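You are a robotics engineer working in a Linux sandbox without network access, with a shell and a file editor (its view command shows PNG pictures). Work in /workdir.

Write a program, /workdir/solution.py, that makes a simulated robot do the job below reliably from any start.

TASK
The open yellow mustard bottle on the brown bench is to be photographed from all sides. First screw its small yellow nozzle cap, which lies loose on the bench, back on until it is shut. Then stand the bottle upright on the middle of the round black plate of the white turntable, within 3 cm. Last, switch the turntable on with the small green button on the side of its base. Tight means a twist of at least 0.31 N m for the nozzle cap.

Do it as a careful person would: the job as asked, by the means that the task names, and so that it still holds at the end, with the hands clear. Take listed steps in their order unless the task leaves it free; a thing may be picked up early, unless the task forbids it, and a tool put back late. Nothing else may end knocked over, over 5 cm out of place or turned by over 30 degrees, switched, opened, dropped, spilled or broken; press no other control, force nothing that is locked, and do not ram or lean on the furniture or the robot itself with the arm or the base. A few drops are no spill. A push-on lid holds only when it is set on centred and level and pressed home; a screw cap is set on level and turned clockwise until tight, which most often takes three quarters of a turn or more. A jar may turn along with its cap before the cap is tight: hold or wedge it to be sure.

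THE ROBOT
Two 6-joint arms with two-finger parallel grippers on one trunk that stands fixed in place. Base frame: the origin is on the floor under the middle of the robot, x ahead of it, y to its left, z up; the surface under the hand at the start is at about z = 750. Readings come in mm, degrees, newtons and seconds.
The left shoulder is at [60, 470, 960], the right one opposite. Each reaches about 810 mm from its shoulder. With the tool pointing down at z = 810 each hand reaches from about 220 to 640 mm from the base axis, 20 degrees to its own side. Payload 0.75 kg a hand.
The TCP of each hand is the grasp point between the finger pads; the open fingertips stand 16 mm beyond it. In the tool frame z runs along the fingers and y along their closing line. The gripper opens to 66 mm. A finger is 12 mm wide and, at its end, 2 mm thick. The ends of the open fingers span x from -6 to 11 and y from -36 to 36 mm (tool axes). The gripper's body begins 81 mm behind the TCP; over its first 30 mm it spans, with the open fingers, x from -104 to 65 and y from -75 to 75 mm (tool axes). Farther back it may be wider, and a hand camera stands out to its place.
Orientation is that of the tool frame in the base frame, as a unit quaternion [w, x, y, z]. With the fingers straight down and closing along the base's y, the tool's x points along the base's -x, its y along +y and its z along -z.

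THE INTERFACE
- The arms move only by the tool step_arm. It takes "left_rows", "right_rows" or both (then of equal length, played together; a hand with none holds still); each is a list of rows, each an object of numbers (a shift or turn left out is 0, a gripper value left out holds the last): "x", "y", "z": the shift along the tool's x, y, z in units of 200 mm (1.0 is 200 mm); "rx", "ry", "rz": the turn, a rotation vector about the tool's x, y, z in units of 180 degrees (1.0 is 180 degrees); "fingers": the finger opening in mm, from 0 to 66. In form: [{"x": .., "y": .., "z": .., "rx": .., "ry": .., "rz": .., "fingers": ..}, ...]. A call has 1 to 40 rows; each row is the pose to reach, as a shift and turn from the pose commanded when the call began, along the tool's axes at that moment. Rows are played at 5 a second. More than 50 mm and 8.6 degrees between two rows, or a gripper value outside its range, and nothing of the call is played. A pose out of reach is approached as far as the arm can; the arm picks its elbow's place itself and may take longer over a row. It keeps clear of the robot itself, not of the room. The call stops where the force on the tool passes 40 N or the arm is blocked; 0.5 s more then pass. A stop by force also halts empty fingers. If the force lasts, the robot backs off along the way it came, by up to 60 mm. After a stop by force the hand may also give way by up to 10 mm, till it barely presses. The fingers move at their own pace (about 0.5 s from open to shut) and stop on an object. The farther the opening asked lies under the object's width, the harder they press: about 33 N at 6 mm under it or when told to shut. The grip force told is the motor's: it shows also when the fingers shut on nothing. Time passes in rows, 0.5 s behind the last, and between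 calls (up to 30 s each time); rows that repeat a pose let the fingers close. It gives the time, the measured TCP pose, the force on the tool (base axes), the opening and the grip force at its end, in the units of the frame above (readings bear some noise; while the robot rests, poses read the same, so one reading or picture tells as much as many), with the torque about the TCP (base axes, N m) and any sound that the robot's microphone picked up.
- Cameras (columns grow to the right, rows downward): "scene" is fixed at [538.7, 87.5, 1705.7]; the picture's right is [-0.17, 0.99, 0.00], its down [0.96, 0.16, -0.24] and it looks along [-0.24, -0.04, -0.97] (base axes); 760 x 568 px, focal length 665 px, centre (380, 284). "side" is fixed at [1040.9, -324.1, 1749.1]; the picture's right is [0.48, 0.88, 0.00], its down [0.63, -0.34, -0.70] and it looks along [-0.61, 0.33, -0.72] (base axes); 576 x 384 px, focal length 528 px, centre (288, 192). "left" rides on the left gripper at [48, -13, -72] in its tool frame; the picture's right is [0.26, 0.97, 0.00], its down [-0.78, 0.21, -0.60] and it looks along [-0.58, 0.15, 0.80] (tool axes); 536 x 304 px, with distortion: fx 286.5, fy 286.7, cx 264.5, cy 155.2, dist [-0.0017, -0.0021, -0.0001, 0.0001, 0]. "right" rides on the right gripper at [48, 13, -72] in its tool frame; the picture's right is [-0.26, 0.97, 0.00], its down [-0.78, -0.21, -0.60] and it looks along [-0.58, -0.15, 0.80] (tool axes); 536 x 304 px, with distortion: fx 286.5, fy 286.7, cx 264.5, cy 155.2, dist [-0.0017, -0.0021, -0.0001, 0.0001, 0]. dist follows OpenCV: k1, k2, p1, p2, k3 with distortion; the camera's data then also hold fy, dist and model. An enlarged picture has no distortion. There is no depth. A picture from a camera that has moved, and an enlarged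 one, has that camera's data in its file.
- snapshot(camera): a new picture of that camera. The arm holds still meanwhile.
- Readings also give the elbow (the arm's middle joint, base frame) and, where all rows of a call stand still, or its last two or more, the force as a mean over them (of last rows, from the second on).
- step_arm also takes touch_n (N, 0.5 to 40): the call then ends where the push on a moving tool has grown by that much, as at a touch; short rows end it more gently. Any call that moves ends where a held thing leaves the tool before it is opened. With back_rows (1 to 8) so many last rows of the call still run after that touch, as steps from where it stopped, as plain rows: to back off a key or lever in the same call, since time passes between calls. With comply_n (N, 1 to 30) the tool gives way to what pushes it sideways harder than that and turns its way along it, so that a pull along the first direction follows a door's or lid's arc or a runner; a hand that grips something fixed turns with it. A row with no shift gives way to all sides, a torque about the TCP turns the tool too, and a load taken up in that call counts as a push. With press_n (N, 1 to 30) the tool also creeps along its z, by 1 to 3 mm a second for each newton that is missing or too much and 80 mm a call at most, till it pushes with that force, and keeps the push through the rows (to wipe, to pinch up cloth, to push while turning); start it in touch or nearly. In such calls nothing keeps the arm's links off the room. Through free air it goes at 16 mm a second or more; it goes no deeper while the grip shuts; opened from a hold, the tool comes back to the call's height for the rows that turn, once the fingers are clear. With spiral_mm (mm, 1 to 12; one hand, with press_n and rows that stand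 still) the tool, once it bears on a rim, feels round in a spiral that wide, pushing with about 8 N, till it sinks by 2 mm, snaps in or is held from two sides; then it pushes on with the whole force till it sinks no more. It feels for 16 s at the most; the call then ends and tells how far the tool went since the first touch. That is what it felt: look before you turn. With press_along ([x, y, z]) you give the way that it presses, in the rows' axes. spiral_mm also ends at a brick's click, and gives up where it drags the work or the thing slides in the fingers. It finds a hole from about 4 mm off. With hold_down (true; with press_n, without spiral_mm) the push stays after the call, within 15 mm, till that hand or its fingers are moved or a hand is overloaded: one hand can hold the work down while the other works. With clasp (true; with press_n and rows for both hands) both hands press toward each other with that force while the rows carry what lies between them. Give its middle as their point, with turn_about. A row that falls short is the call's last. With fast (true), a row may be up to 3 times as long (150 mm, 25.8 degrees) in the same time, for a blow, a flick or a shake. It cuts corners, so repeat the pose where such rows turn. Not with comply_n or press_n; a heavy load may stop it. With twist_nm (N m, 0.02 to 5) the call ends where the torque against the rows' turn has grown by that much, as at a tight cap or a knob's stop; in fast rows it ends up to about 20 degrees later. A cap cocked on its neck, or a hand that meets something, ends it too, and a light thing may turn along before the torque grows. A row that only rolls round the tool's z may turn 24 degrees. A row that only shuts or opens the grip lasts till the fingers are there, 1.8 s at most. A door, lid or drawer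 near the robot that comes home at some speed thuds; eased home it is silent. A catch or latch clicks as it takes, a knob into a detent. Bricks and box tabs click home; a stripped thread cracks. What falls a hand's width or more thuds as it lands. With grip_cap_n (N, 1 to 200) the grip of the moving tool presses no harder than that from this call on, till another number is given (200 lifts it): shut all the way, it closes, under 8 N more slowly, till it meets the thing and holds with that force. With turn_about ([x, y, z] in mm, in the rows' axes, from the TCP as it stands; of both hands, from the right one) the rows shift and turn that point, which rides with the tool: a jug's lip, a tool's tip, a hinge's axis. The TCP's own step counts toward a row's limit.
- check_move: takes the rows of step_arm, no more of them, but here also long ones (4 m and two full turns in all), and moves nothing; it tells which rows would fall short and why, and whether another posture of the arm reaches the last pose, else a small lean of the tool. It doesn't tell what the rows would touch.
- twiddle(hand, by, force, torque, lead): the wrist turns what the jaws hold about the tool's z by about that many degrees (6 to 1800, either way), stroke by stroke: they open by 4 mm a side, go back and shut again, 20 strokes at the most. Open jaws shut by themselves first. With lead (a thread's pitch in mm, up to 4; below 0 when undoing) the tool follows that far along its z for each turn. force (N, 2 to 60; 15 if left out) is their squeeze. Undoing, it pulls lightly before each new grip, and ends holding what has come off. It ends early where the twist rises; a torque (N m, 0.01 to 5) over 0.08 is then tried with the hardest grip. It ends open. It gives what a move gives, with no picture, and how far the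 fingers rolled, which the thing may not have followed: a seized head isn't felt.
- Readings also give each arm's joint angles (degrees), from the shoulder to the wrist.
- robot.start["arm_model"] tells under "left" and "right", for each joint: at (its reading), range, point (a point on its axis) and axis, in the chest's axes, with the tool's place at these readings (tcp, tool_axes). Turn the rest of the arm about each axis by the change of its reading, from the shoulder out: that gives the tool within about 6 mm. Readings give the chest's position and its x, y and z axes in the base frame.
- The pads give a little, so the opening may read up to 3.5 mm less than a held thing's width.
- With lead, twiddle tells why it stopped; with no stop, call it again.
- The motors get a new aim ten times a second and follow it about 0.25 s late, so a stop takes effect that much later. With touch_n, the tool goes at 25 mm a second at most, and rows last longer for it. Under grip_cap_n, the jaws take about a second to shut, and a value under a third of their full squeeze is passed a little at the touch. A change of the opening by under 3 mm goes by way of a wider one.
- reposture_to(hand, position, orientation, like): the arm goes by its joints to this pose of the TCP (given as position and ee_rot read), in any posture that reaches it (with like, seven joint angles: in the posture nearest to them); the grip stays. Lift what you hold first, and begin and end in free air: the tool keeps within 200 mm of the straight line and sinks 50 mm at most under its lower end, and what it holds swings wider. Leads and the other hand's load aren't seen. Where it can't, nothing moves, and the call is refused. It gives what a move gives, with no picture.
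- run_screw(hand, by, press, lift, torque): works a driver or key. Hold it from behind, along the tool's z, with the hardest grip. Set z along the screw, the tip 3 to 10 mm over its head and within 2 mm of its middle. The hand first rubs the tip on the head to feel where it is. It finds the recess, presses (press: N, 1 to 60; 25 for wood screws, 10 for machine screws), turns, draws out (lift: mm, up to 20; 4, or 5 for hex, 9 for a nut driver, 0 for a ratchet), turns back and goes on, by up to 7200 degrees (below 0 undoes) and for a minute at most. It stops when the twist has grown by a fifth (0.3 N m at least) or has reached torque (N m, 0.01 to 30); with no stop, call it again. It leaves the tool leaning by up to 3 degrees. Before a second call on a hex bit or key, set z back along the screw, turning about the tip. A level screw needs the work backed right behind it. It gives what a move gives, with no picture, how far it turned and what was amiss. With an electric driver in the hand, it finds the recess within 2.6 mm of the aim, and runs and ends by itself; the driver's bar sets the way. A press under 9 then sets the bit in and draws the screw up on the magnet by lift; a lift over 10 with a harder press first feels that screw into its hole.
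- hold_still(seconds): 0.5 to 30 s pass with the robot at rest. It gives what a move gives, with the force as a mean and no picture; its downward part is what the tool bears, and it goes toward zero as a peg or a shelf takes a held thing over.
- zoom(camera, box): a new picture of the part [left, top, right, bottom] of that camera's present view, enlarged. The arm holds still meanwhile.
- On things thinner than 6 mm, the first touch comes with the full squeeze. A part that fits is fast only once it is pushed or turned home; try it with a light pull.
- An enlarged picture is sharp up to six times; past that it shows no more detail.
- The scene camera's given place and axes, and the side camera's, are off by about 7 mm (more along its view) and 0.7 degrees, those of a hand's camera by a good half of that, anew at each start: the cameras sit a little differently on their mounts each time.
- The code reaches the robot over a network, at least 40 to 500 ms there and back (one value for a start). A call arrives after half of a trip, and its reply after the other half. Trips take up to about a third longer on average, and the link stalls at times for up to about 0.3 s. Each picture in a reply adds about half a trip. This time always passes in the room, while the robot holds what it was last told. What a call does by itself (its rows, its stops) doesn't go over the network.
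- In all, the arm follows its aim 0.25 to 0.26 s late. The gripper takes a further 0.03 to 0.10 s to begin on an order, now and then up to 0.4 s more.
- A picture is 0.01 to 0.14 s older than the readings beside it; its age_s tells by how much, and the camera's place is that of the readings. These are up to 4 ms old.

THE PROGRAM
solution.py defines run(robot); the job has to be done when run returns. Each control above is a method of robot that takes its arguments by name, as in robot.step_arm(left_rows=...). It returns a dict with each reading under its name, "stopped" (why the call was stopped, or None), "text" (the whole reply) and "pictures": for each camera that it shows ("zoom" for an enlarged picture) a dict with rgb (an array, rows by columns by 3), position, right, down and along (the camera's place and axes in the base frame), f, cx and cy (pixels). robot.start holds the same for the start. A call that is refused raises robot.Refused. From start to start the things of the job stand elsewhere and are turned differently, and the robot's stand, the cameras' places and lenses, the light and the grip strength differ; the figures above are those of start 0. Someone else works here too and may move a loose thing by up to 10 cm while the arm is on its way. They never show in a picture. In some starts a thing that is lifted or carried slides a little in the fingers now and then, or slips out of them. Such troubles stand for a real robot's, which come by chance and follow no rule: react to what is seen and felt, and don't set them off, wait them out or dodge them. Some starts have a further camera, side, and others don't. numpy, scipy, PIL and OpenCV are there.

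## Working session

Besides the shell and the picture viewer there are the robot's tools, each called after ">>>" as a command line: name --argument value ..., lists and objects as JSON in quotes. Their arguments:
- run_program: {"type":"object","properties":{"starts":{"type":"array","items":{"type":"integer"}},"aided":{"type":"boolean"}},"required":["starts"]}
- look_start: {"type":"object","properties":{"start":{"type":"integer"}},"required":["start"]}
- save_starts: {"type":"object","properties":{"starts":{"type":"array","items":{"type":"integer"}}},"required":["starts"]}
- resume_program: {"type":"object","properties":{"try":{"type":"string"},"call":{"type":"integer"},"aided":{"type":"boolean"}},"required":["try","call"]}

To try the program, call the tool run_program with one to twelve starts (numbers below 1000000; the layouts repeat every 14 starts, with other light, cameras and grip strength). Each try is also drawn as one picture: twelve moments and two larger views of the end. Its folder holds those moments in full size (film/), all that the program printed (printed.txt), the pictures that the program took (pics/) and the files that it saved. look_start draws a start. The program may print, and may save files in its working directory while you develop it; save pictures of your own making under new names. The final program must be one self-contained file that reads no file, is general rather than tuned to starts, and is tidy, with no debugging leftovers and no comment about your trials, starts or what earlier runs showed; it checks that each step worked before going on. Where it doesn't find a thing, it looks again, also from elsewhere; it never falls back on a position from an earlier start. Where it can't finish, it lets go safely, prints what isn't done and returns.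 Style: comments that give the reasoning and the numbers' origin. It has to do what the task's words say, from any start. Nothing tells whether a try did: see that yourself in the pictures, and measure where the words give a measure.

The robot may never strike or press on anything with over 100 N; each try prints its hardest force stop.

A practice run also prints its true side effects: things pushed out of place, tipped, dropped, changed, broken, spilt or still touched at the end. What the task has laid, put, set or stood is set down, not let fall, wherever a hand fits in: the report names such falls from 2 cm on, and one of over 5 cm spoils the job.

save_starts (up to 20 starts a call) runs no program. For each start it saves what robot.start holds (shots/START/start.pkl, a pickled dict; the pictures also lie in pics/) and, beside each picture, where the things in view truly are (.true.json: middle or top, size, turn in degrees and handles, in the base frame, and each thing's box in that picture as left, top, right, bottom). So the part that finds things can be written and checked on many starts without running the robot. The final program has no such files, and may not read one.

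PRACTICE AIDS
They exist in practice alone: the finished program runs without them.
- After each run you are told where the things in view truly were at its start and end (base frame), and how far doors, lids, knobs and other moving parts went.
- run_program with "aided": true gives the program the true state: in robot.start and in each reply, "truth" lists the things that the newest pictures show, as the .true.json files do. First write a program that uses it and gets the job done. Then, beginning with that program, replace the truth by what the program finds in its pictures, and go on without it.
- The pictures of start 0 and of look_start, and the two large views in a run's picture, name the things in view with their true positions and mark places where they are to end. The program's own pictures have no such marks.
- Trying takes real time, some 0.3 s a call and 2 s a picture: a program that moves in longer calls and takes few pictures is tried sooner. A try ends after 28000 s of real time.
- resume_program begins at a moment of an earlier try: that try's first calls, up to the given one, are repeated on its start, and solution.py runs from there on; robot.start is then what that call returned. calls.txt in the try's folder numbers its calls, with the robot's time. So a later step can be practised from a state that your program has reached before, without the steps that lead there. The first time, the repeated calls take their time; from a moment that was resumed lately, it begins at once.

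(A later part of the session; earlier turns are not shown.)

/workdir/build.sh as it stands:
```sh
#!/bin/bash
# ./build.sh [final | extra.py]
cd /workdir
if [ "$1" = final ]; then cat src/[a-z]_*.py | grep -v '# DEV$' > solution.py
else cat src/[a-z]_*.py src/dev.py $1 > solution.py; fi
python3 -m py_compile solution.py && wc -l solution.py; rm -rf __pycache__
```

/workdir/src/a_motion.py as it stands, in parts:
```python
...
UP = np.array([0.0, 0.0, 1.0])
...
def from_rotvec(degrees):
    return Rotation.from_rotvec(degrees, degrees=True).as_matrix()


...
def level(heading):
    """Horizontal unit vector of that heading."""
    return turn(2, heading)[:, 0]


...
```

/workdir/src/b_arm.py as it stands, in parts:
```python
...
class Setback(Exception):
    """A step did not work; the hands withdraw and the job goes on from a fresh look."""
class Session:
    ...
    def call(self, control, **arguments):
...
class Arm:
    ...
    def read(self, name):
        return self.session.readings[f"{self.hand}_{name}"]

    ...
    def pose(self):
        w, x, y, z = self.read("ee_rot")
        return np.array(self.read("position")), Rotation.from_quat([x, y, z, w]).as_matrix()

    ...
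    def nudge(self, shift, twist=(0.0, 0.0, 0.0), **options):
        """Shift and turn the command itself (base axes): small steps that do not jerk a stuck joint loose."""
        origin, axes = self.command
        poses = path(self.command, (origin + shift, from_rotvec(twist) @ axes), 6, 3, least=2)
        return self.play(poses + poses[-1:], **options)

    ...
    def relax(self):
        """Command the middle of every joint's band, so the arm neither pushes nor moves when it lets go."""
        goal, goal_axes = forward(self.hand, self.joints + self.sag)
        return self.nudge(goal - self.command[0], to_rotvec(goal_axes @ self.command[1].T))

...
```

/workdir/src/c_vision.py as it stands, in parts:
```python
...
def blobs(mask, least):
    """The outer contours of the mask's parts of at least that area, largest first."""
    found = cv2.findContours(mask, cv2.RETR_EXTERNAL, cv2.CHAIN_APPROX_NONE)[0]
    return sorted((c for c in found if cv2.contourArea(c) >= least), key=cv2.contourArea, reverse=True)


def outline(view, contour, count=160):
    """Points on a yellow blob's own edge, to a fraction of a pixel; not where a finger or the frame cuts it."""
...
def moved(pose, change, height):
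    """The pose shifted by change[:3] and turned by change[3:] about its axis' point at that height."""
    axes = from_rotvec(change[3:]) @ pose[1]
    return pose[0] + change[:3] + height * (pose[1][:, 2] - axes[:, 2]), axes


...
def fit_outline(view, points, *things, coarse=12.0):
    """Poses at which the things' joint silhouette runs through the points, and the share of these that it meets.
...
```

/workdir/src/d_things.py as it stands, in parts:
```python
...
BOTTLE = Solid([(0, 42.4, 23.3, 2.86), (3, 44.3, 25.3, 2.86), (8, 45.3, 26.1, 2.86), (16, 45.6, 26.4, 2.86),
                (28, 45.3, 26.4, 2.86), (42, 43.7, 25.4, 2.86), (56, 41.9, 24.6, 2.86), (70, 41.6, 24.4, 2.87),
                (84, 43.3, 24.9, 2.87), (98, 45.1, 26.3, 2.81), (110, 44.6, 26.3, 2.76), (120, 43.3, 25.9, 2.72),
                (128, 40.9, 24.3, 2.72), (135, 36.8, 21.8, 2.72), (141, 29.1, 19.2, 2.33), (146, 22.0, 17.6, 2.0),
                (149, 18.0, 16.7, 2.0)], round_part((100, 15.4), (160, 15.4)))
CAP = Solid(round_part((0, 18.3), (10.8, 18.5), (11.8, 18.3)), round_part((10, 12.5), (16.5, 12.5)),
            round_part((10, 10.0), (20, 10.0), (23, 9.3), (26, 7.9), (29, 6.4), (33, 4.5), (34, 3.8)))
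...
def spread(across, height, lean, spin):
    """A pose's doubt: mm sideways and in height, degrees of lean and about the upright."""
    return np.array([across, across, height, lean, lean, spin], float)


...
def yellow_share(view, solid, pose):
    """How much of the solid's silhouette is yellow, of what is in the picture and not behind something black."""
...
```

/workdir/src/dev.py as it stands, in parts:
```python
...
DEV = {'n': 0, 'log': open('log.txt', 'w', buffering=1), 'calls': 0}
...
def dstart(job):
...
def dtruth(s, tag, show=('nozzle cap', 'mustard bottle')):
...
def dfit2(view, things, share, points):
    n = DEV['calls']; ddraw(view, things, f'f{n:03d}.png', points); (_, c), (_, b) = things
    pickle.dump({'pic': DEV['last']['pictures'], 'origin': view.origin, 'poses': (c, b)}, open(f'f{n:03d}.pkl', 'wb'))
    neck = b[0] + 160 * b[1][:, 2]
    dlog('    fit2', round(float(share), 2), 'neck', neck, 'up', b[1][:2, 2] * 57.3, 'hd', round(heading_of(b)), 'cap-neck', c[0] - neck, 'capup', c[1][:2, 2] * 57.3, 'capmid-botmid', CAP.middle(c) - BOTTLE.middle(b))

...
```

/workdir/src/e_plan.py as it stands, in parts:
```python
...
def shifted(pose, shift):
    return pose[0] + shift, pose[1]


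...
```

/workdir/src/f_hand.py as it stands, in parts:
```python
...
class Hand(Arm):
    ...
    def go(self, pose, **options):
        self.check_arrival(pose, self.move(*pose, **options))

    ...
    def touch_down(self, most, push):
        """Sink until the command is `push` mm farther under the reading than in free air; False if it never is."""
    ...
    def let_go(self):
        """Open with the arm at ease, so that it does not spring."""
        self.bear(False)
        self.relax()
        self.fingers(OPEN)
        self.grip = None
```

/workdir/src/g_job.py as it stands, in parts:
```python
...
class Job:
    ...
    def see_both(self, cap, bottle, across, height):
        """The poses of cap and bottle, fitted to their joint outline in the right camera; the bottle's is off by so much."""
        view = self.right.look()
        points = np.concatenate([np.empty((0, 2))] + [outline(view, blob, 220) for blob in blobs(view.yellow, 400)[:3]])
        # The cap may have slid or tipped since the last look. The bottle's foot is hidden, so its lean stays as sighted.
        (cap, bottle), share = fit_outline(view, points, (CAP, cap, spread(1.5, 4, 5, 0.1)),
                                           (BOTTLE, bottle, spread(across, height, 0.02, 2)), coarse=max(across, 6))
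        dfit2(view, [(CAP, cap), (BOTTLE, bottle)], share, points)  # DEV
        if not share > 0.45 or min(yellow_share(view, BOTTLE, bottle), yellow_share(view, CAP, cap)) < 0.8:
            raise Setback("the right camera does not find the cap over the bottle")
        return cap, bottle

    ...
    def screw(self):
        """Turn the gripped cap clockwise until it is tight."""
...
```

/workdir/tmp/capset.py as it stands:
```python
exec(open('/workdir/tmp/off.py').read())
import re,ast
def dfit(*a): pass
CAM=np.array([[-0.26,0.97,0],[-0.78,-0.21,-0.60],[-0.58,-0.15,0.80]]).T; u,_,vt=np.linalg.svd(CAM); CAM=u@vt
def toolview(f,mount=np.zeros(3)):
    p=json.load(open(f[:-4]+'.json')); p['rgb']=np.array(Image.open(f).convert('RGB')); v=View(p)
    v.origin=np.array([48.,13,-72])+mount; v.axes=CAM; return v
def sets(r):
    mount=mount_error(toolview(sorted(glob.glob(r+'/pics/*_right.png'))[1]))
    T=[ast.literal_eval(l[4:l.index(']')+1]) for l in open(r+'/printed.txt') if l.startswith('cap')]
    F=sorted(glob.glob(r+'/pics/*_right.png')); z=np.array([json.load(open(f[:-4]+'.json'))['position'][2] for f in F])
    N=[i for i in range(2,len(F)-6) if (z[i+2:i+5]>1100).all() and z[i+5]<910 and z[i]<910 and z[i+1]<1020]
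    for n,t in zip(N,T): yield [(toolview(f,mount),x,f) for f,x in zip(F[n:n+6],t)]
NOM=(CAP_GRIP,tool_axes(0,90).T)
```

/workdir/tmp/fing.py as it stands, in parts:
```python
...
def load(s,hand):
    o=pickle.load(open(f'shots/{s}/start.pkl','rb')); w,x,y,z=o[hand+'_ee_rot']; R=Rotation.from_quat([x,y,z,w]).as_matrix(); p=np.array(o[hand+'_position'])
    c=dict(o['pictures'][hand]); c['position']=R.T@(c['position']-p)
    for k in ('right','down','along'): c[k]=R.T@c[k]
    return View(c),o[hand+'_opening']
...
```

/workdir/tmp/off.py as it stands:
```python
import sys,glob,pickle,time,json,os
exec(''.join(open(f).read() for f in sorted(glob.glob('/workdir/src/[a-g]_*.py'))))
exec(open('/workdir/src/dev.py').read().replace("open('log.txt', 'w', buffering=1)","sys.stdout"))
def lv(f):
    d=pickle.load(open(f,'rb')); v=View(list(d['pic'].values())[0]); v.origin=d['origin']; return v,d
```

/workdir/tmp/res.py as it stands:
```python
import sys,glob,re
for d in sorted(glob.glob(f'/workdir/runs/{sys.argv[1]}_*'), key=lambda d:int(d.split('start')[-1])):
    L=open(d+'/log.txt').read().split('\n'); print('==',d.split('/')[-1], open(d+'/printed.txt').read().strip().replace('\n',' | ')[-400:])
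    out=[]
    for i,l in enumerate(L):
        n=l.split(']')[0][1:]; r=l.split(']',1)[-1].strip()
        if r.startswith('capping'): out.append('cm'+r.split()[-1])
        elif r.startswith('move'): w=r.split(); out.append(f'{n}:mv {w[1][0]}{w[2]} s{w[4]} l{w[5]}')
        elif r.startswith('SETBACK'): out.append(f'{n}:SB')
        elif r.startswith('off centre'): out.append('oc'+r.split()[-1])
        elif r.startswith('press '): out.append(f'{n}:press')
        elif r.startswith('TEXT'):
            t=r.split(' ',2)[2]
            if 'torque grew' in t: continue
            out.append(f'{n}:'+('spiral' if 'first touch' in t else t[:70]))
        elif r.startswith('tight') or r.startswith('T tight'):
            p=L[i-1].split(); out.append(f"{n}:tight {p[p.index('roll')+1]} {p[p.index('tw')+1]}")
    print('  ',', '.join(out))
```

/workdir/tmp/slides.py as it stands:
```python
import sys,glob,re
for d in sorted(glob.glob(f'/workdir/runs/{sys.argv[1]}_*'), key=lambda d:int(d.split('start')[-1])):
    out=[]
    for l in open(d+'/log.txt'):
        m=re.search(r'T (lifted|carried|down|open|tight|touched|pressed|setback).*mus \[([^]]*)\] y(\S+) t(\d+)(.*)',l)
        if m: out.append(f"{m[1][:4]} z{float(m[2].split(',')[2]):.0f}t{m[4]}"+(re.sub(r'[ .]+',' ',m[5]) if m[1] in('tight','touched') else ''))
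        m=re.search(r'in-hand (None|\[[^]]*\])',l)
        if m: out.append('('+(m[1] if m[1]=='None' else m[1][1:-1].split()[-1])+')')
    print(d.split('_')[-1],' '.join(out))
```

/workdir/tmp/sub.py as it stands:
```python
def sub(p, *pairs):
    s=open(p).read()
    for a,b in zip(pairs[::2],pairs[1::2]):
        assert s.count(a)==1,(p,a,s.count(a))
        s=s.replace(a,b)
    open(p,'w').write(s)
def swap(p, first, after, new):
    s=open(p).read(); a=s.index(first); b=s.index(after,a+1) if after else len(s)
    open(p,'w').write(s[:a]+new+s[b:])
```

```bash
cd /workdir; cat > tmp/q7.py <<'E'
exec(open('/workdir/tmp/capset.py').read())
from multiprocessing import Pool
cv2.setNumThreads(1)
def one(a):
    i,f=a; v,d=lv(f); c0,b=d['poses']; T=v.axes@CAM.T
    pts=np.concatenate([outline(v,bl,220) for bl in blobs(v.yellow,400)[:3]])
    fit=lambda c,b,a=3,L=15: fit_outline(v,pts,(CAP,c,spread(2,5,L,0.1)),(BOTTLE,b,spread(a,1,0.02,2)),coarse=max(a,6))
    (c,b),sh=fit(c0,b); e=[sh,np.linalg.norm(c[0]-c0[0]),np.degrees(np.arccos(min(1,c0[1][:,2]@c[1][:,2])))]
    for ch in (np.r_[-8*T[:,2],0,0,0],np.r_[0,0,0,8*T[:,1]],np.r_[0,0,0,-8*T[:,1]]):
        (c2,b2),_=fit(moved(c,ch,6),b); e+=[np.linalg.norm((c2[0]-b2[0])-(c[0]-b[0])),np.degrees(np.arccos(min(1,c2[1][:,2]@c[1][:,2])))]
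    g=shifted(b,(20+i*7%30)*level(i*77))
    (c2,b2),sh=max((fit(c,shifted(g,o),12) for o in [np.zeros(3)]+[28*level(h) for h in range(0,360,60)]),key=lambda f:f[1]); e+=[np.linalg.norm(b2[0]-b[0]),sh,yellow_share(v,BOTTLE,b2)]
    return e
fs=[]
for r in sorted(glob.glob('runs/03[245]_*')): fs+=[f for f in sorted(glob.glob(r+'/f*.pkl')) if 'poses' in pickle.load(open(f,'rb'))][:3:2]
with Pool(2) as P: E=np.array(P.map(one,list(enumerate(fs))))
np.set_printoptions(precision=2)
print(np.percentile(E[:,:10],[0,50,90,100],axis=0)); print(len(E),E[E[:,9]>3][:,9:].tolist())
E
time python3 tmp/q7.py | sed 's/\(\.[0-9][0-9]\)[0-9]*/\1/g'
```

```text
[[0.79 0.01 0.   0.02 0.01 0.03 0.01 0.03 0.02 0.02]
 [0.98 0.19 0.19 0.19 0.09 0.27 0.17 0.18 0.18 0.08]
 [1.   0.74 0.52 0.49 0.26 0.78 0.4  0.48 0.69 0.31]
 [1.   2.37 0.83 0.79 0.99 1.14 2.72 1.06 7.05 0.64]]
50 []
real	1m6.764s
user	1m57.165s
sys	0m0.235s
```

```bash
cd /workdir; python3 - <<'E'
exec(open('/workdir/tmp/sub.py').read())
swap('src/g_job.py','        # The cap may have slid or tipped','            raise Setback("the right camera does not find the cap over','''        # The cap may have slid or tipped since the last look, and before a first look the bottle may have been moved.
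        # Its foot is hidden, so its lean stays as it was sighted.
        shifts = [np.zeros(3)] + [28 * level(heading) for heading in range(0, 360, 60) if across > 10]
        fits = [fit_outline(view, points, (CAP, cap, spread(2, 5, 15, 0.1)),
                            (BOTTLE, shifted(bottle, shift), spread(across, height, 0.02, 2)), coarse=max(across, 6))
                for shift in shifts]
        (cap, bottle), share = max(fits, key=lambda fit: fit[1])
        dfit2(view, [(CAP, cap), (BOTTLE, bottle)], share, points)  # DEV
        if not share > 0.55 or min(yellow_share(view, BOTTLE, bottle), yellow_share(view, CAP, cap)) < 0.85:
''')
E
./build.sh; sed -i 's/in-hand (None|/in-hand (None|/' tmp/slides.py
```

```text
1628 solution.py
```

>>> run_program --starts '[108,109,0,2]' --aided true

```text
start 108: the program ran to its end; ended at 451 s after 252 calls; force stops 0; side effects: none; picture: runs/037_start108/film.png
truly, at the start (base frame, mm): mustard bottle middle [316.0, -46.0, 830.0], turned 180.0 degrees; photo turntable top [520.0, 200.0, 797.0], turned 0.0 degrees; turntable button middle [423.0, 142.0, 769.0], slid to -0.0 (shut 0.0, open 2.0); nozzle cap middle [319.0, -130.0, 767.0], turned 180.0 degrees; turntable plate middle [520.0, 200.0, 793.0], turned to -0.0 degrees (shut 0.0, open 90.0); soup can middle [539.0, -230.0, 801.0], turned 180.0 degrees; photo turntable middle [520.0, 200.0, 768.0], turned -90.0 degrees; battery pack middle [626.0, 200.0, 769.0], turned -90.0 degrees
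truly, at the end (base frame, mm): mustard bottle middle [530.0, 195.0, 877.0], turned -86.0 degrees; photo turntable top [520.0, 200.0, 797.0], turned -2.0 degrees; turntable button middle [423.0, 142.0, 769.0], slid to -0.0 (shut 0.0, open 2.0); nozzle cap middle [530.0, 195.0, 966.0], turned 139.0 degrees
truly, parts that move: turntable button slides from 0 (shut) to 2 (open) mm: -0 at the start, -0 to 2 on the way, -0 at the end; turntable plate turns from 0 (shut) to 90 (open) degrees: -0 at the start, -1.9 to 212 on the way, 212 at the end

start 109: the program ran to its end; ended at 404 s after 285 calls; force stops 0; side effects: none; picture: runs/037_start109/film.png
truly, at the start (base frame, mm): mustard bottle middle [484.0, -122.0, 830.0], turned 180.0 degrees; photo turntable top [470.0, 100.0, 797.0], turned 0.0 degrees; turntable button middle [373.0, 42.0, 769.0], slid to -0.0 (shut 0.0, open 2.0); turntable plate middle [470.0, 100.0, 793.0], turned to -0.0 degrees (shut 0.0, open 90.0); photo turntable middle [470.0, 100.0, 768.0], turned -90.0 degrees; nozzle cap middle [341.0, -230.0, 767.0], turned 180.0 degrees; battery pack middle [576.0, 100.0, 769.0], turned -90.0 degrees; soup can middle [561.0, -330.0, 801.0], turned 180.0 degrees
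truly, at the end (base frame, mm): mustard bottle middle [473.0, 98.0, 877.0], turned -139.0 degrees; photo turntable top [470.0, 100.0, 797.0], turned -50.0 degrees; turntable button middle [373.0, 42.0, 769.0], slid to -0.0 (shut 0.0, open 2.0)
truly, parts that move: turntable button slides from 0 (shut) to 2 (open) mm: -0 at the start, -0 to 1.7 on the way, -0 at the end; turntable plate turns from 0 (shut) to 90 (open) degrees: -0 at the start, -0.9 to 186.3 on the way, 186.3 at the end
Setback: the bottle slides in the fingers.

start 0: the program ran to its end; ended at 600 s after 381 calls; force stops 0; side effects: none; picture: runs/037_start0/film.png
truly, at the start (base frame, mm): mustard bottle middle [573.0, 27.0, 830.0], turned 180.0 degrees; photo turntable top [470.0, 200.0, 797.0], turned 0.0 degrees; turntable button middle [373.0, 142.0, 769.0], slid to -0.0 (shut 0.0, open 2.0); nozzle cap middle [400.0, -98.0, 767.0], turned 180.0 degrees; turntable plate middle [470.0, 200.0, 793.0], turned to -0.0 degrees (shut 0.0, open 90.0); photo turntable middle [470.0, 200.0, 768.0], turned -90.0 degrees; battery pack middle [576.0, 200.0, 769.0], turned -90.0 degrees; soup can middle [620.0, -198.0, 801.0], turned 180.0 degrees
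truly, at the end (base frame, mm): mustard bottle middle [470.0, 197.0, 877.0], turned 89.0 degrees; photo turntable top [470.0, 200.0, 797.0], turned -29.0 degrees; turntable button middle [373.0, 142.0, 769.0], slid to -0.0 (shut 0.0, open 2.0); nozzle cap middle [470.0, 197.0, 966.0], turned 84.0 degrees
truly, parts that move: turntable button slides from 0 (shut) to 2 (open) mm: -0 at the start, -0 to 1.3 on the way, -0 at the end; turntable plate turns from 0 (shut) to 90 (open) degrees: -0 at the start, -1 to 190.2 on the way, 190.2 at the end
Setback: the bottle slides in the fingers.
Setback: the bottle slides in the fingers.
Setback: the bottle slides in the fingers.
Setback: the bottle slides in the fingers.

start 2: the program ran to its end; ended at 382 s after 280 calls; force stops 0; side effects: none; picture: runs/037_start2/film.png
truly, at the start (base frame, mm): mustard bottle middle [510.0, -114.0, 830.0], turned 180.0 degrees; photo turntable top [470.0, 150.0, 797.0], turned 0.0 degrees; turntable button middle [373.0, 92.0, 769.0], slid to -0.0 (shut 0.0, open 2.0); nozzle cap middle [400.0, -100.0, 767.0], turned 180.0 degrees; turntable plate middle [470.0, 150.0, 793.0], turned to -0.0 degrees (shut 0.0, open 90.0); photo turntable middle [470.0, 150.0, 768.0], turned -90.0 degrees; soup can middle [620.0, -200.0, 801.0], turned 180.0 degrees; battery pack middle [576.0, 150.0, 769.0], turned -90.0 degrees
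truly, at the end (base frame, mm): mustard bottle middle [467.0, 144.0, 877.0], turned -170.0 degrees; photo turntable top [470.0, 150.0, 797.0], turned -71.0 degrees; turntable button middle [373.0, 92.0, 769.0], slid to -0.0 (shut 0.0, open 2.0); nozzle cap middle [467.0, 144.0, 966.0], turned -8.0 degrees
truly, parts that move: turntable button slides from 0 (shut) to 2 (open) mm: -0 at the start, -0 to 0.9 on the way, -0 at the end; turntable plate turns from 0 (shut) to 90 (open) degrees: -0 at the start, -1.1 to 170.1 on the way, 170.1 at the end
```

```bash
cd /workdir; python3 tmp/res.py 037 | cut -c1-330; python3 tmp/slides.py 037 | sed 's/\.[0-9])/)/g; s/\.)/)/g'; grep -h 'square' runs/037*/log.txt | cut -c1-100; grep -h 'T closed' runs/037_start0/log.txt | cut -c1-26 | tr '\n' ' '
```

```text
== 037_start0 Setback: the bottle slides in the fingers. | Setback: the bottle slides in the fingers. | Setback: the bottle slides in the fingers. | Setback: the bottle slides in the fingers.
   cm-147, 6:mv l10 s80 l30, 34:SB, cm-96, 38:mv l55 s80 l30, cm16, 145:spiral, 189:tight 359.2 0.63, oc261, 200:mv l40 s0 l90, 228:SB, oc264, 232:mv l40 s0 l90, 260:SB, oc269, 264:mv l25 s0 l90, 290:SB, oc270, 294:mv l25 s0 l90, oc3, 356:press, 373:heard: click, oc3
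== 037_start2 
   cm-81, 5:mv r55 s0 l90, cm28, 189:tight 369.1 0.67, oc225, 200:mv l40 s0 l90, oc5, 257:press, 272:heard: click, oc7
== 037_start108 
   cm-22, 5:mv r70 s0 l30, cm20, 104:spiral, 156:tight 361.4 0.69, oc285, 167:mv l40 s0 l90, oc10, 227:press, 244:heard: click, oc10
== 037_start109 Setback: the bottle slides in the fingers.
   cm-62, 5:mv r55 s0 l30, cm35, 164:tight 370.6 0.64, oc219, 175:mv l25 s0 l90, 202:SB, oc222, 206:mv l25 s0 l90, oc3, 262:press, 277:heard: click, oc4
start0 (-28) setb z830t1 down z830t0 open z830t0 (0) lift z861t1 (-0) (-2) (0) (0) (-0) carr z871t2 down z830t0 open z830t0 pres z830t0 touc z830t0 [-1 2 97 ] tigh z830t1 [-2 0 89 ] (-26) setb z831t0 down z830t0 open z830t0 (-26) setb z831t1 down z830t0 open z830t0 (-35) setb z830t0 down z830t0 open z830t0 (3) (-4) (-1) lift z919t3 (-2) (None) (-4) (-4) (-4) (-4) (-4) carr z920t2 down z877t0 open z877t0
start2 (None) (1) (1) lift z922t1 (2) (1) (1) (1) (2) (1) (1) carr z926t5 down z831t3 open z830t0 pres z830t0 touc z830t0 [ 0 0 93 ] tigh z830t0 [ 0 0 89 ] (4) (5) (3) lift z918t0 (2) (0) (-0) (0) (0) (-1) carr z921t3 down z877t0 open z877t0
start108 (3) lift z862t0 (2) (1) (1) (1) (1) carr z857t3 down z831t3 open z830t0 pres z830t0 touc z830t0 [-2 2 97 ] tigh z831t2 [-2 -2 89 ] (0) (0) (0) lift z920t1 (-0) (0) (0) (0) (-1) (0) (-0) (-0) carr z917t1 down z877t0 open z877t0
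start109 (1) lift z865t2 (1) (0) (0) (0) (0) (0) carr z858t2 down z830t1 open z830t0 pres z830t0 touc z830t0 [ 0 0 93 ] tigh z831t2 [-1 -2 89 ] (-39) setb z830t0 down z830t0 open z830t0 (4) (3) (5) lift z916t1 (0) (1) (None) (3) (-3) (2) carr z911t1 down z877t0 open z877t0
[147] square [ 0.5 -1.  -1.7] 2.6
[106] square [ 1.  -1.  -0.6] 5.9
[106] square [0.4 0.  5.6] 1.3
[117]    T squared 35.8 noz [333.0, -73.0, 923.0] y143.0 t0 | mus [332.0, -74.0, 830.0] y-79.0 t0 [ 
[129] square [ 1.9 -1.   6.9] 0.8
[148]    T squared 35.7 noz [290.0, 15.0, 923.0] y74.0 t0 | mus [290.0, 14.0, 830.0] y-93.0 t0 [ 0. 
[19]    T closed 50.3 noz  [53]    T closed 53.5 noz  [109]    T closed 50.3 noz [124]    T closed 35.4 noz [213]    T closed 51.8 noz [245]    T closed 52.1 noz [277]    T closed 50.2 noz [307]    T closed 50.4 noz 
```

```bash
cd /workdir; sed -n '/^\[21[0-9]\]/p;/^\[22[0-8]\]/p' runs/037_start0/log.txt | cut -c1-150; sed -n '209,220p' runs/037_start0/calls.txt | tr '\n' ';'; echo; sed -n '/^\[30[5-9]\]/p;/^\[31[0-2]\]/p' runs/037_start0/log.txt | cut -c1-150;  grep 'held\|square' runs/037_start2/log.txt runs/037_start109/log.txt | cut -d: -f2 | cut -c1-60 | paste - - -
```

```text
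[210]    mv l [292.8   0.5 837.7] err [-0.4 -0.  -0.9] [-0.1 -0.1 -0.3] q [  53   30  108   87   30 -118] 65.9 
[211]    T before closing noz [294.0, 0.0, 919.0] y80.0 t0 | mus [294.0, 0.0, 830.0] y85.0 t0 [ 0.  0. 89.]
[213]    T closed 51.8 noz [294.0, 0.0, 919.0] y80.0 t0 | mus [294.0, 0.0, 830.0] y85.0 t0 [ 0.  0. 89.]
[214]    mv l [293.2  -0.5 877.2] err [ 0.1 -0.5  9.9] [-0.4 -0.7 -0.3] q [  53   24  107   77   30 -107] 52.4 
[215]     fit bottle [0.43] [296.4   4.6 759.5] up [-1.5 -0.7] hd -95
[215]    in-hand [  0.5   0.3 -26.8] 52.4
[216]    T setback noz [295.0, 2.0, 919.0] y81.0 t0 | mus [294.0, 2.0, 831.0] y86.0 t0 [ 1.  0. 88.]
[217]      down [294.6  -2.8 880.1] -22.0 [5.5, -4.2, -4.4] [-0.  -1.8 -0.5  0.8  0.2 -0.3] 
[218]      down [295.9  -4.4 881.6] -14.5 [4.0, -3.8, -0.9] [ 0.  -1.2 -0.2  0.6  0.  -0.2] 
[219]      down [296.2  -5.6 881.7] -8.4 [1.5, -0.4, 1.6] [-0.1 -0.6 -0.   1.1  0.1 -0.8] 
[220]      down [296.6  -5.9 877.7] -6.4 [1.2, 0.1, 4.3] [ 0.  -0.4 -0.   0.8  0.  -0.6] 
[221]      down [296.5  -8.  877.3] -0.8 [1.7, -1.3, 7.9] [-0.2  0.1  0.   0.1  0.1 -0.5] 
[222]      down [297.   -9.2 876.8] 4.7 [0.5, -0.3, 10.9] [-0.1  0.6  0.1 -0.2 -0.1 -1.1] 
[223]      down [298.5 -10.2 876.3] 10.2 [-0.9, 3.0, 14.7] [-0.   1.1  0.2 -0.4 -0.2 -1.1] 
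[224]      down [299.5 -11.3 875.7] 15.6 [-1.9, 5.1, 18.4] [-0.1  1.6  0.3 -0.2 -0.1 -1.5] 
[225]    T down noz [301.0, -10.0, 919.0] y82.0 t0 | mus [301.0, -10.0, 830.0] y87.0 t0 [ 0.  0. 89.]
[228]    T open noz [302.0, -11.0, 919.0] y82.0 t0 | mus [302.0, -11.0, 830.0] y87.0 t0 [ 0.  0. 89.]
[228] SETBACK the bottle slides in the fingers
209 367.7 s snapshot;210 369.8 s step_arm;211 370.1 s snapshot;212 371.9 s step_arm;213 372.2 s snapshot;214 374.4 s step_arm;215 374.6 s snapshot;216 375.2 s snapshot;217 376.7 s step_arm;218 378.0 s step_arm;219 379.4 s step_arm;220 380.8 s step_arm;
[305]    T before closing noz [310.0, -25.0, 919.0] y82.0 t0 | mus [310.0, -25.0, 830.0] y87.0 t0 [ 0.  0. 89.]
[307]    T closed 50.4 noz [310.0, -25.0, 919.0] y82.0 t0 | mus [311.0, -25.0, 830.0] y87.0 t0 [-1.  0. 89.]
[308]    mv l [305.1 -26.9 865. ] err [ 1.3 -0.6  2.4] [ 0.  -0.7 -0.1] q [ 51  33 107 -69 -41  41] 50.4 
[309]     fit bottle [1.0, 1.0] [306.3 -28.1 786.4] up [-1.   1.6] hd -94
[309]    in-hand [ 0.8 -3.8  3.2] 50.4
[310]    mv l [301.8 -25.2 891.4] err [-2.   1.1 -1.2] [ 0.1  0.2 -0.2] q [ 51  29 107 -73 -41  47] 50.3 
[311]     fit bottle [0.95, 0.86] [302.5 -24.3 804.9] up [-0.5  1.5] hd -94
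[311]    in-hand [ 1.6 -1.8 -4.7] 50.3
[312]    mv l [302.3 -25.  921.1] err [-1.5  1.3 -1.5] [-0.1  0.2  0.1] q [ 51  25 107 -77 -39  53] 50.3 
[113]      held [ 3.6  0.4 25.1] [-5.9 -0.3]	[115]      held [ 3.4  0.2 25.8] [ 0.3 -0.2]	[117]      held [ 3.   0.4 26.2] [ 0.4 -0.3]
[119]      held [ 2.5  0.2 26.2] [ 0.4 -0.3]	[121]      held [ 2.5  0.3 27. ] [ 0.5 -0.4]	[129]      held [ 2.3  0.  26.2] [-0.8  0. ]
[129] square [ 1.9 -1.   6.9] 0.8	[148]    T squared 35.7 noz [290.0, 15.0, 923.0] y74.0 t0 | 	[91]      held [ 2.8 -0.3 23.4] [-0.7  0.1]
[93]      held [ 2.8 -0.3 23.4] [-0.8  0.1]	[95]      held [ 2.4 -0.5 24.3] [-0.8  0.1]	[97]      held [ 2.1 -0.2 24.4] [-0.8  0.3]
[99]      held [ 1.8 -0.8 24.9] [-0.7  0.2]	[106]      held [ 2.1 -0.6 24.2] [-1.1  0.2]	[106] square [0.4 0.  5.6] 1.3
[117]    T squared 35.8 noz [333.0, -73.0, 923.0] y143.0 t0 		
```

```bash
cd /workdir
cat > tmp/e21.py <<'E'

def run(robot):
    job = Job(robot); dstart(job); s = job.session; h = job.left; h.mount = np.zeros(3)
    def tz():
        for t in s.call('snapshot', camera='left').get('truth') or []:
            if t['name'] == 'mustard bottle': return t['centre'][2]
    h.grip = h.read('opening'); home = h.pose; out = []
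    for k in range(16):
        h.nudge(4 * UP); out.append(f"{h.pose[0][2] - home[0][2]:.0f}/{tz() - 830:.0f}/{h.read('finger_force'):.0f}N/{h.read('contact_force')[2]:.0f}")
    print(out)
E
./build.sh tmp/e21.py
```

```text
1638 solution.py
```

>>> resume_program --try "037_start0" --call 213 --aided true

```text
start 0: the program ran to its end; ended at 401 s after 32 calls; force stops 0; side effects: mustard bottle is still touched; picture: runs/038_start0/film.png
truly, at the start (base frame, mm): mustard bottle middle [573.0, 27.0, 830.0], turned 180.0 degrees; photo turntable top [470.0, 200.0, 797.0], turned 0.0 degrees; turntable button middle [373.0, 142.0, 769.0], slid to -0.0 (shut 0.0, open 2.0); nozzle cap middle [400.0, -98.0, 767.0], turned 180.0 degrees; turntable plate middle [470.0, 200.0, 793.0], turned to -0.0 degrees (shut 0.0, open 90.0); photo turntable middle [470.0, 200.0, 768.0], turned -90.0 degrees; battery pack middle [576.0, 200.0, 769.0], turned -90.0 degrees; soup can middle [620.0, -198.0, 801.0], turned 180.0 degrees
truly, at the end (base frame, mm): mustard bottle middle [290.0, 7.0, 853.0], turned 86.0 degrees; photo turntable top [470.0, 200.0, 797.0], turned 0.0 degrees; turntable button middle [373.0, 142.0, 769.0], slid to -0.0 (shut 0.0, open 2.0); nozzle cap middle [293.0, 5.0, 942.0], turned 81.0 degrees; turntable plate middle [470.0, 200.0, 793.0], turned to -0.0 degrees (shut 0.0, open 90.0); photo turntable middle [470.0, 200.0, 768.0], turned -90.0 degrees; battery pack middle [576.0, 200.0, 769.0], turned -90.0 degrees; soup can middle [620.0, -198.0, 801.0], turned 180.0 degrees
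truly, parts that move: turntable button slides from 0 (shut) to 2 (open) mm: -0 at the start, -0 to -0 on the way, -0 at the end; turntable plate turns from 0 (shut) to 90 (open) degrees: -0 at the start, -0 to -0 on the way, -0 at the end
['0/0/33N/0', '0/0/33N/-4', '0/0/34N/-6', '-0/0/33N/-9', '0/0/33N/-11', '0/1/33N/-12', '2/2/33N/-15', '12/1/33N/-4', '12/1/32N/-7', '12/1/33N/-9', '16/5/32N/-15', '18/8/33N/-15', '23/12/33N/-15', '27/15/33N/-15', '30/19/33N/-14', '34/23/32N/-15']
```

```bash
cd /workdir; grep -n 'aligned\|touched' runs/037_start109/log.txt runs/037_start108/log.txt | cut -c1-150; sed -n '97,104p' runs/037_start109/calls.txt | tr '\n' ';';  sed -n '91,97p' runs/037_start108/calls.txt | tr '\n' ';'
cat > tmp/e22.py <<'E'

def run(robot):
    job = Job(robot); dstart(job); s = job.session; h = job.right; h.mount = np.zeros(3); h.grip = h.read('opening')
    s.robot.start['pictures'].setdefault('side', None)
    h.relax()
    p, ax = h.pose; R = from_rotvec(11 * ax[:, 0]); foot = p + 18 * ax[:, 2]
    h.go((foot + R @ (p - foot) + 3 * UP, R @ ax), step=5); dtruth(s, 'tilted')
    h.touch_down(25, 5); dtruth(s, 'touched')
    try: job.screw()
    except Setback as e: print(e)
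    dtruth(s, 'screwed'); h.let_go(); dtruth(s, 'free'); h.go(shifted(h.pose, 60 * UP)); dtruth(s, 'up')
E
./build.sh tmp/e22.py
```

```text
runs/037_start109/log.txt:113:[100]    T aligned noz [331.0, -73.0, 937.0] y142.0 t0 | mus [331.0, -74.0, 830.0] y-79.0 t0 [  0.   1. 107.]
runs/037_start109/log.txt:118:[105]    T touched noz [331.0, -74.0, 923.0] y142.0 t0 | mus [331.0, -74.0, 830.0] y-79.0 t0 [ 0.  0. 93.]
runs/037_start108/log.txt:107:[96]    T aligned noz [306.0, 7.0, 942.0] y125.0 t2 | mus [307.0, 6.0, 830.0] y-93.0 t0 [ -1.   1. 112.]
runs/037_start108/log.txt:113:[102]    T touched noz [305.0, 8.0, 927.0] y125.0 t3 | mus [307.0, 6.0, 830.0] y-93.0 t0 [-2.  2. 97.]
97 109.4 s snapshot;98 111.0 s step_arm;99 111.1 s snapshot;100 111.6 s snapshot;101 112.8 s step_arm;102 114.1 s step_arm;103 115.3 s step_arm;104 116.5 s step_arm;91 134.0 s snapshot;92 135.9 s step_arm;93 136.2 s snapshot;94 138.4 s step_arm;95 138.8 s snapshot;96 139.6 s snapshot;97 141.2 s step_arm;1639 solution.py
```

```bash
cd /workdir; ls; cat build.sh; wc -l src/*.py; cat tmp/e22.py
```

```text
build.sh
pics
runs
shots
solution.py
src
start0
tmp
#!/bin/bash
# ./build.sh [final | extra.py]
cd /workdir
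if [ "$1" = final ]; then cat src/[a-z]_*.py | grep -v '# DEV$' > solution.py
else cat src/[a-z]_*.py src/dev.py $1 > solution.py; fi
python3 -m py_compile solution.py && wc -l solution.py; rm -rf __pycache__
  110 src/a_motion.py
  146 src/b_arm.py
  185 src/c_vision.py
  216 src/d_things.py
   64 src/dev.py
  311 src/e_plan.py
  148 src/f_hand.py
  448 src/g_job.py
 1628 total

def run(robot):
    job = Job(robot); dstart(job); s = job.session; h = job.right; h.mount = np.zeros(3); h.grip = h.read('opening')
    s.robot.start['pictures'].setdefault('side', None)
    h.relax()
    p, ax = h.pose; R = from_rotvec(11 * ax[:, 0]); foot = p + 18 * ax[:, 2]
    h.go((foot + R @ (p - foot) + 3 * UP, R @ ax), step=5); dtruth(s, 'tilted')
    h.touch_down(25, 5); dtruth(s, 'touched')
    try: job.screw()
    except Setback as e: print(e)
    dtruth(s, 'screwed'); h.let_go(); dtruth(s, 'free'); h.go(shifted(h.pose, 60 * UP)); dtruth(s, 'up')
```

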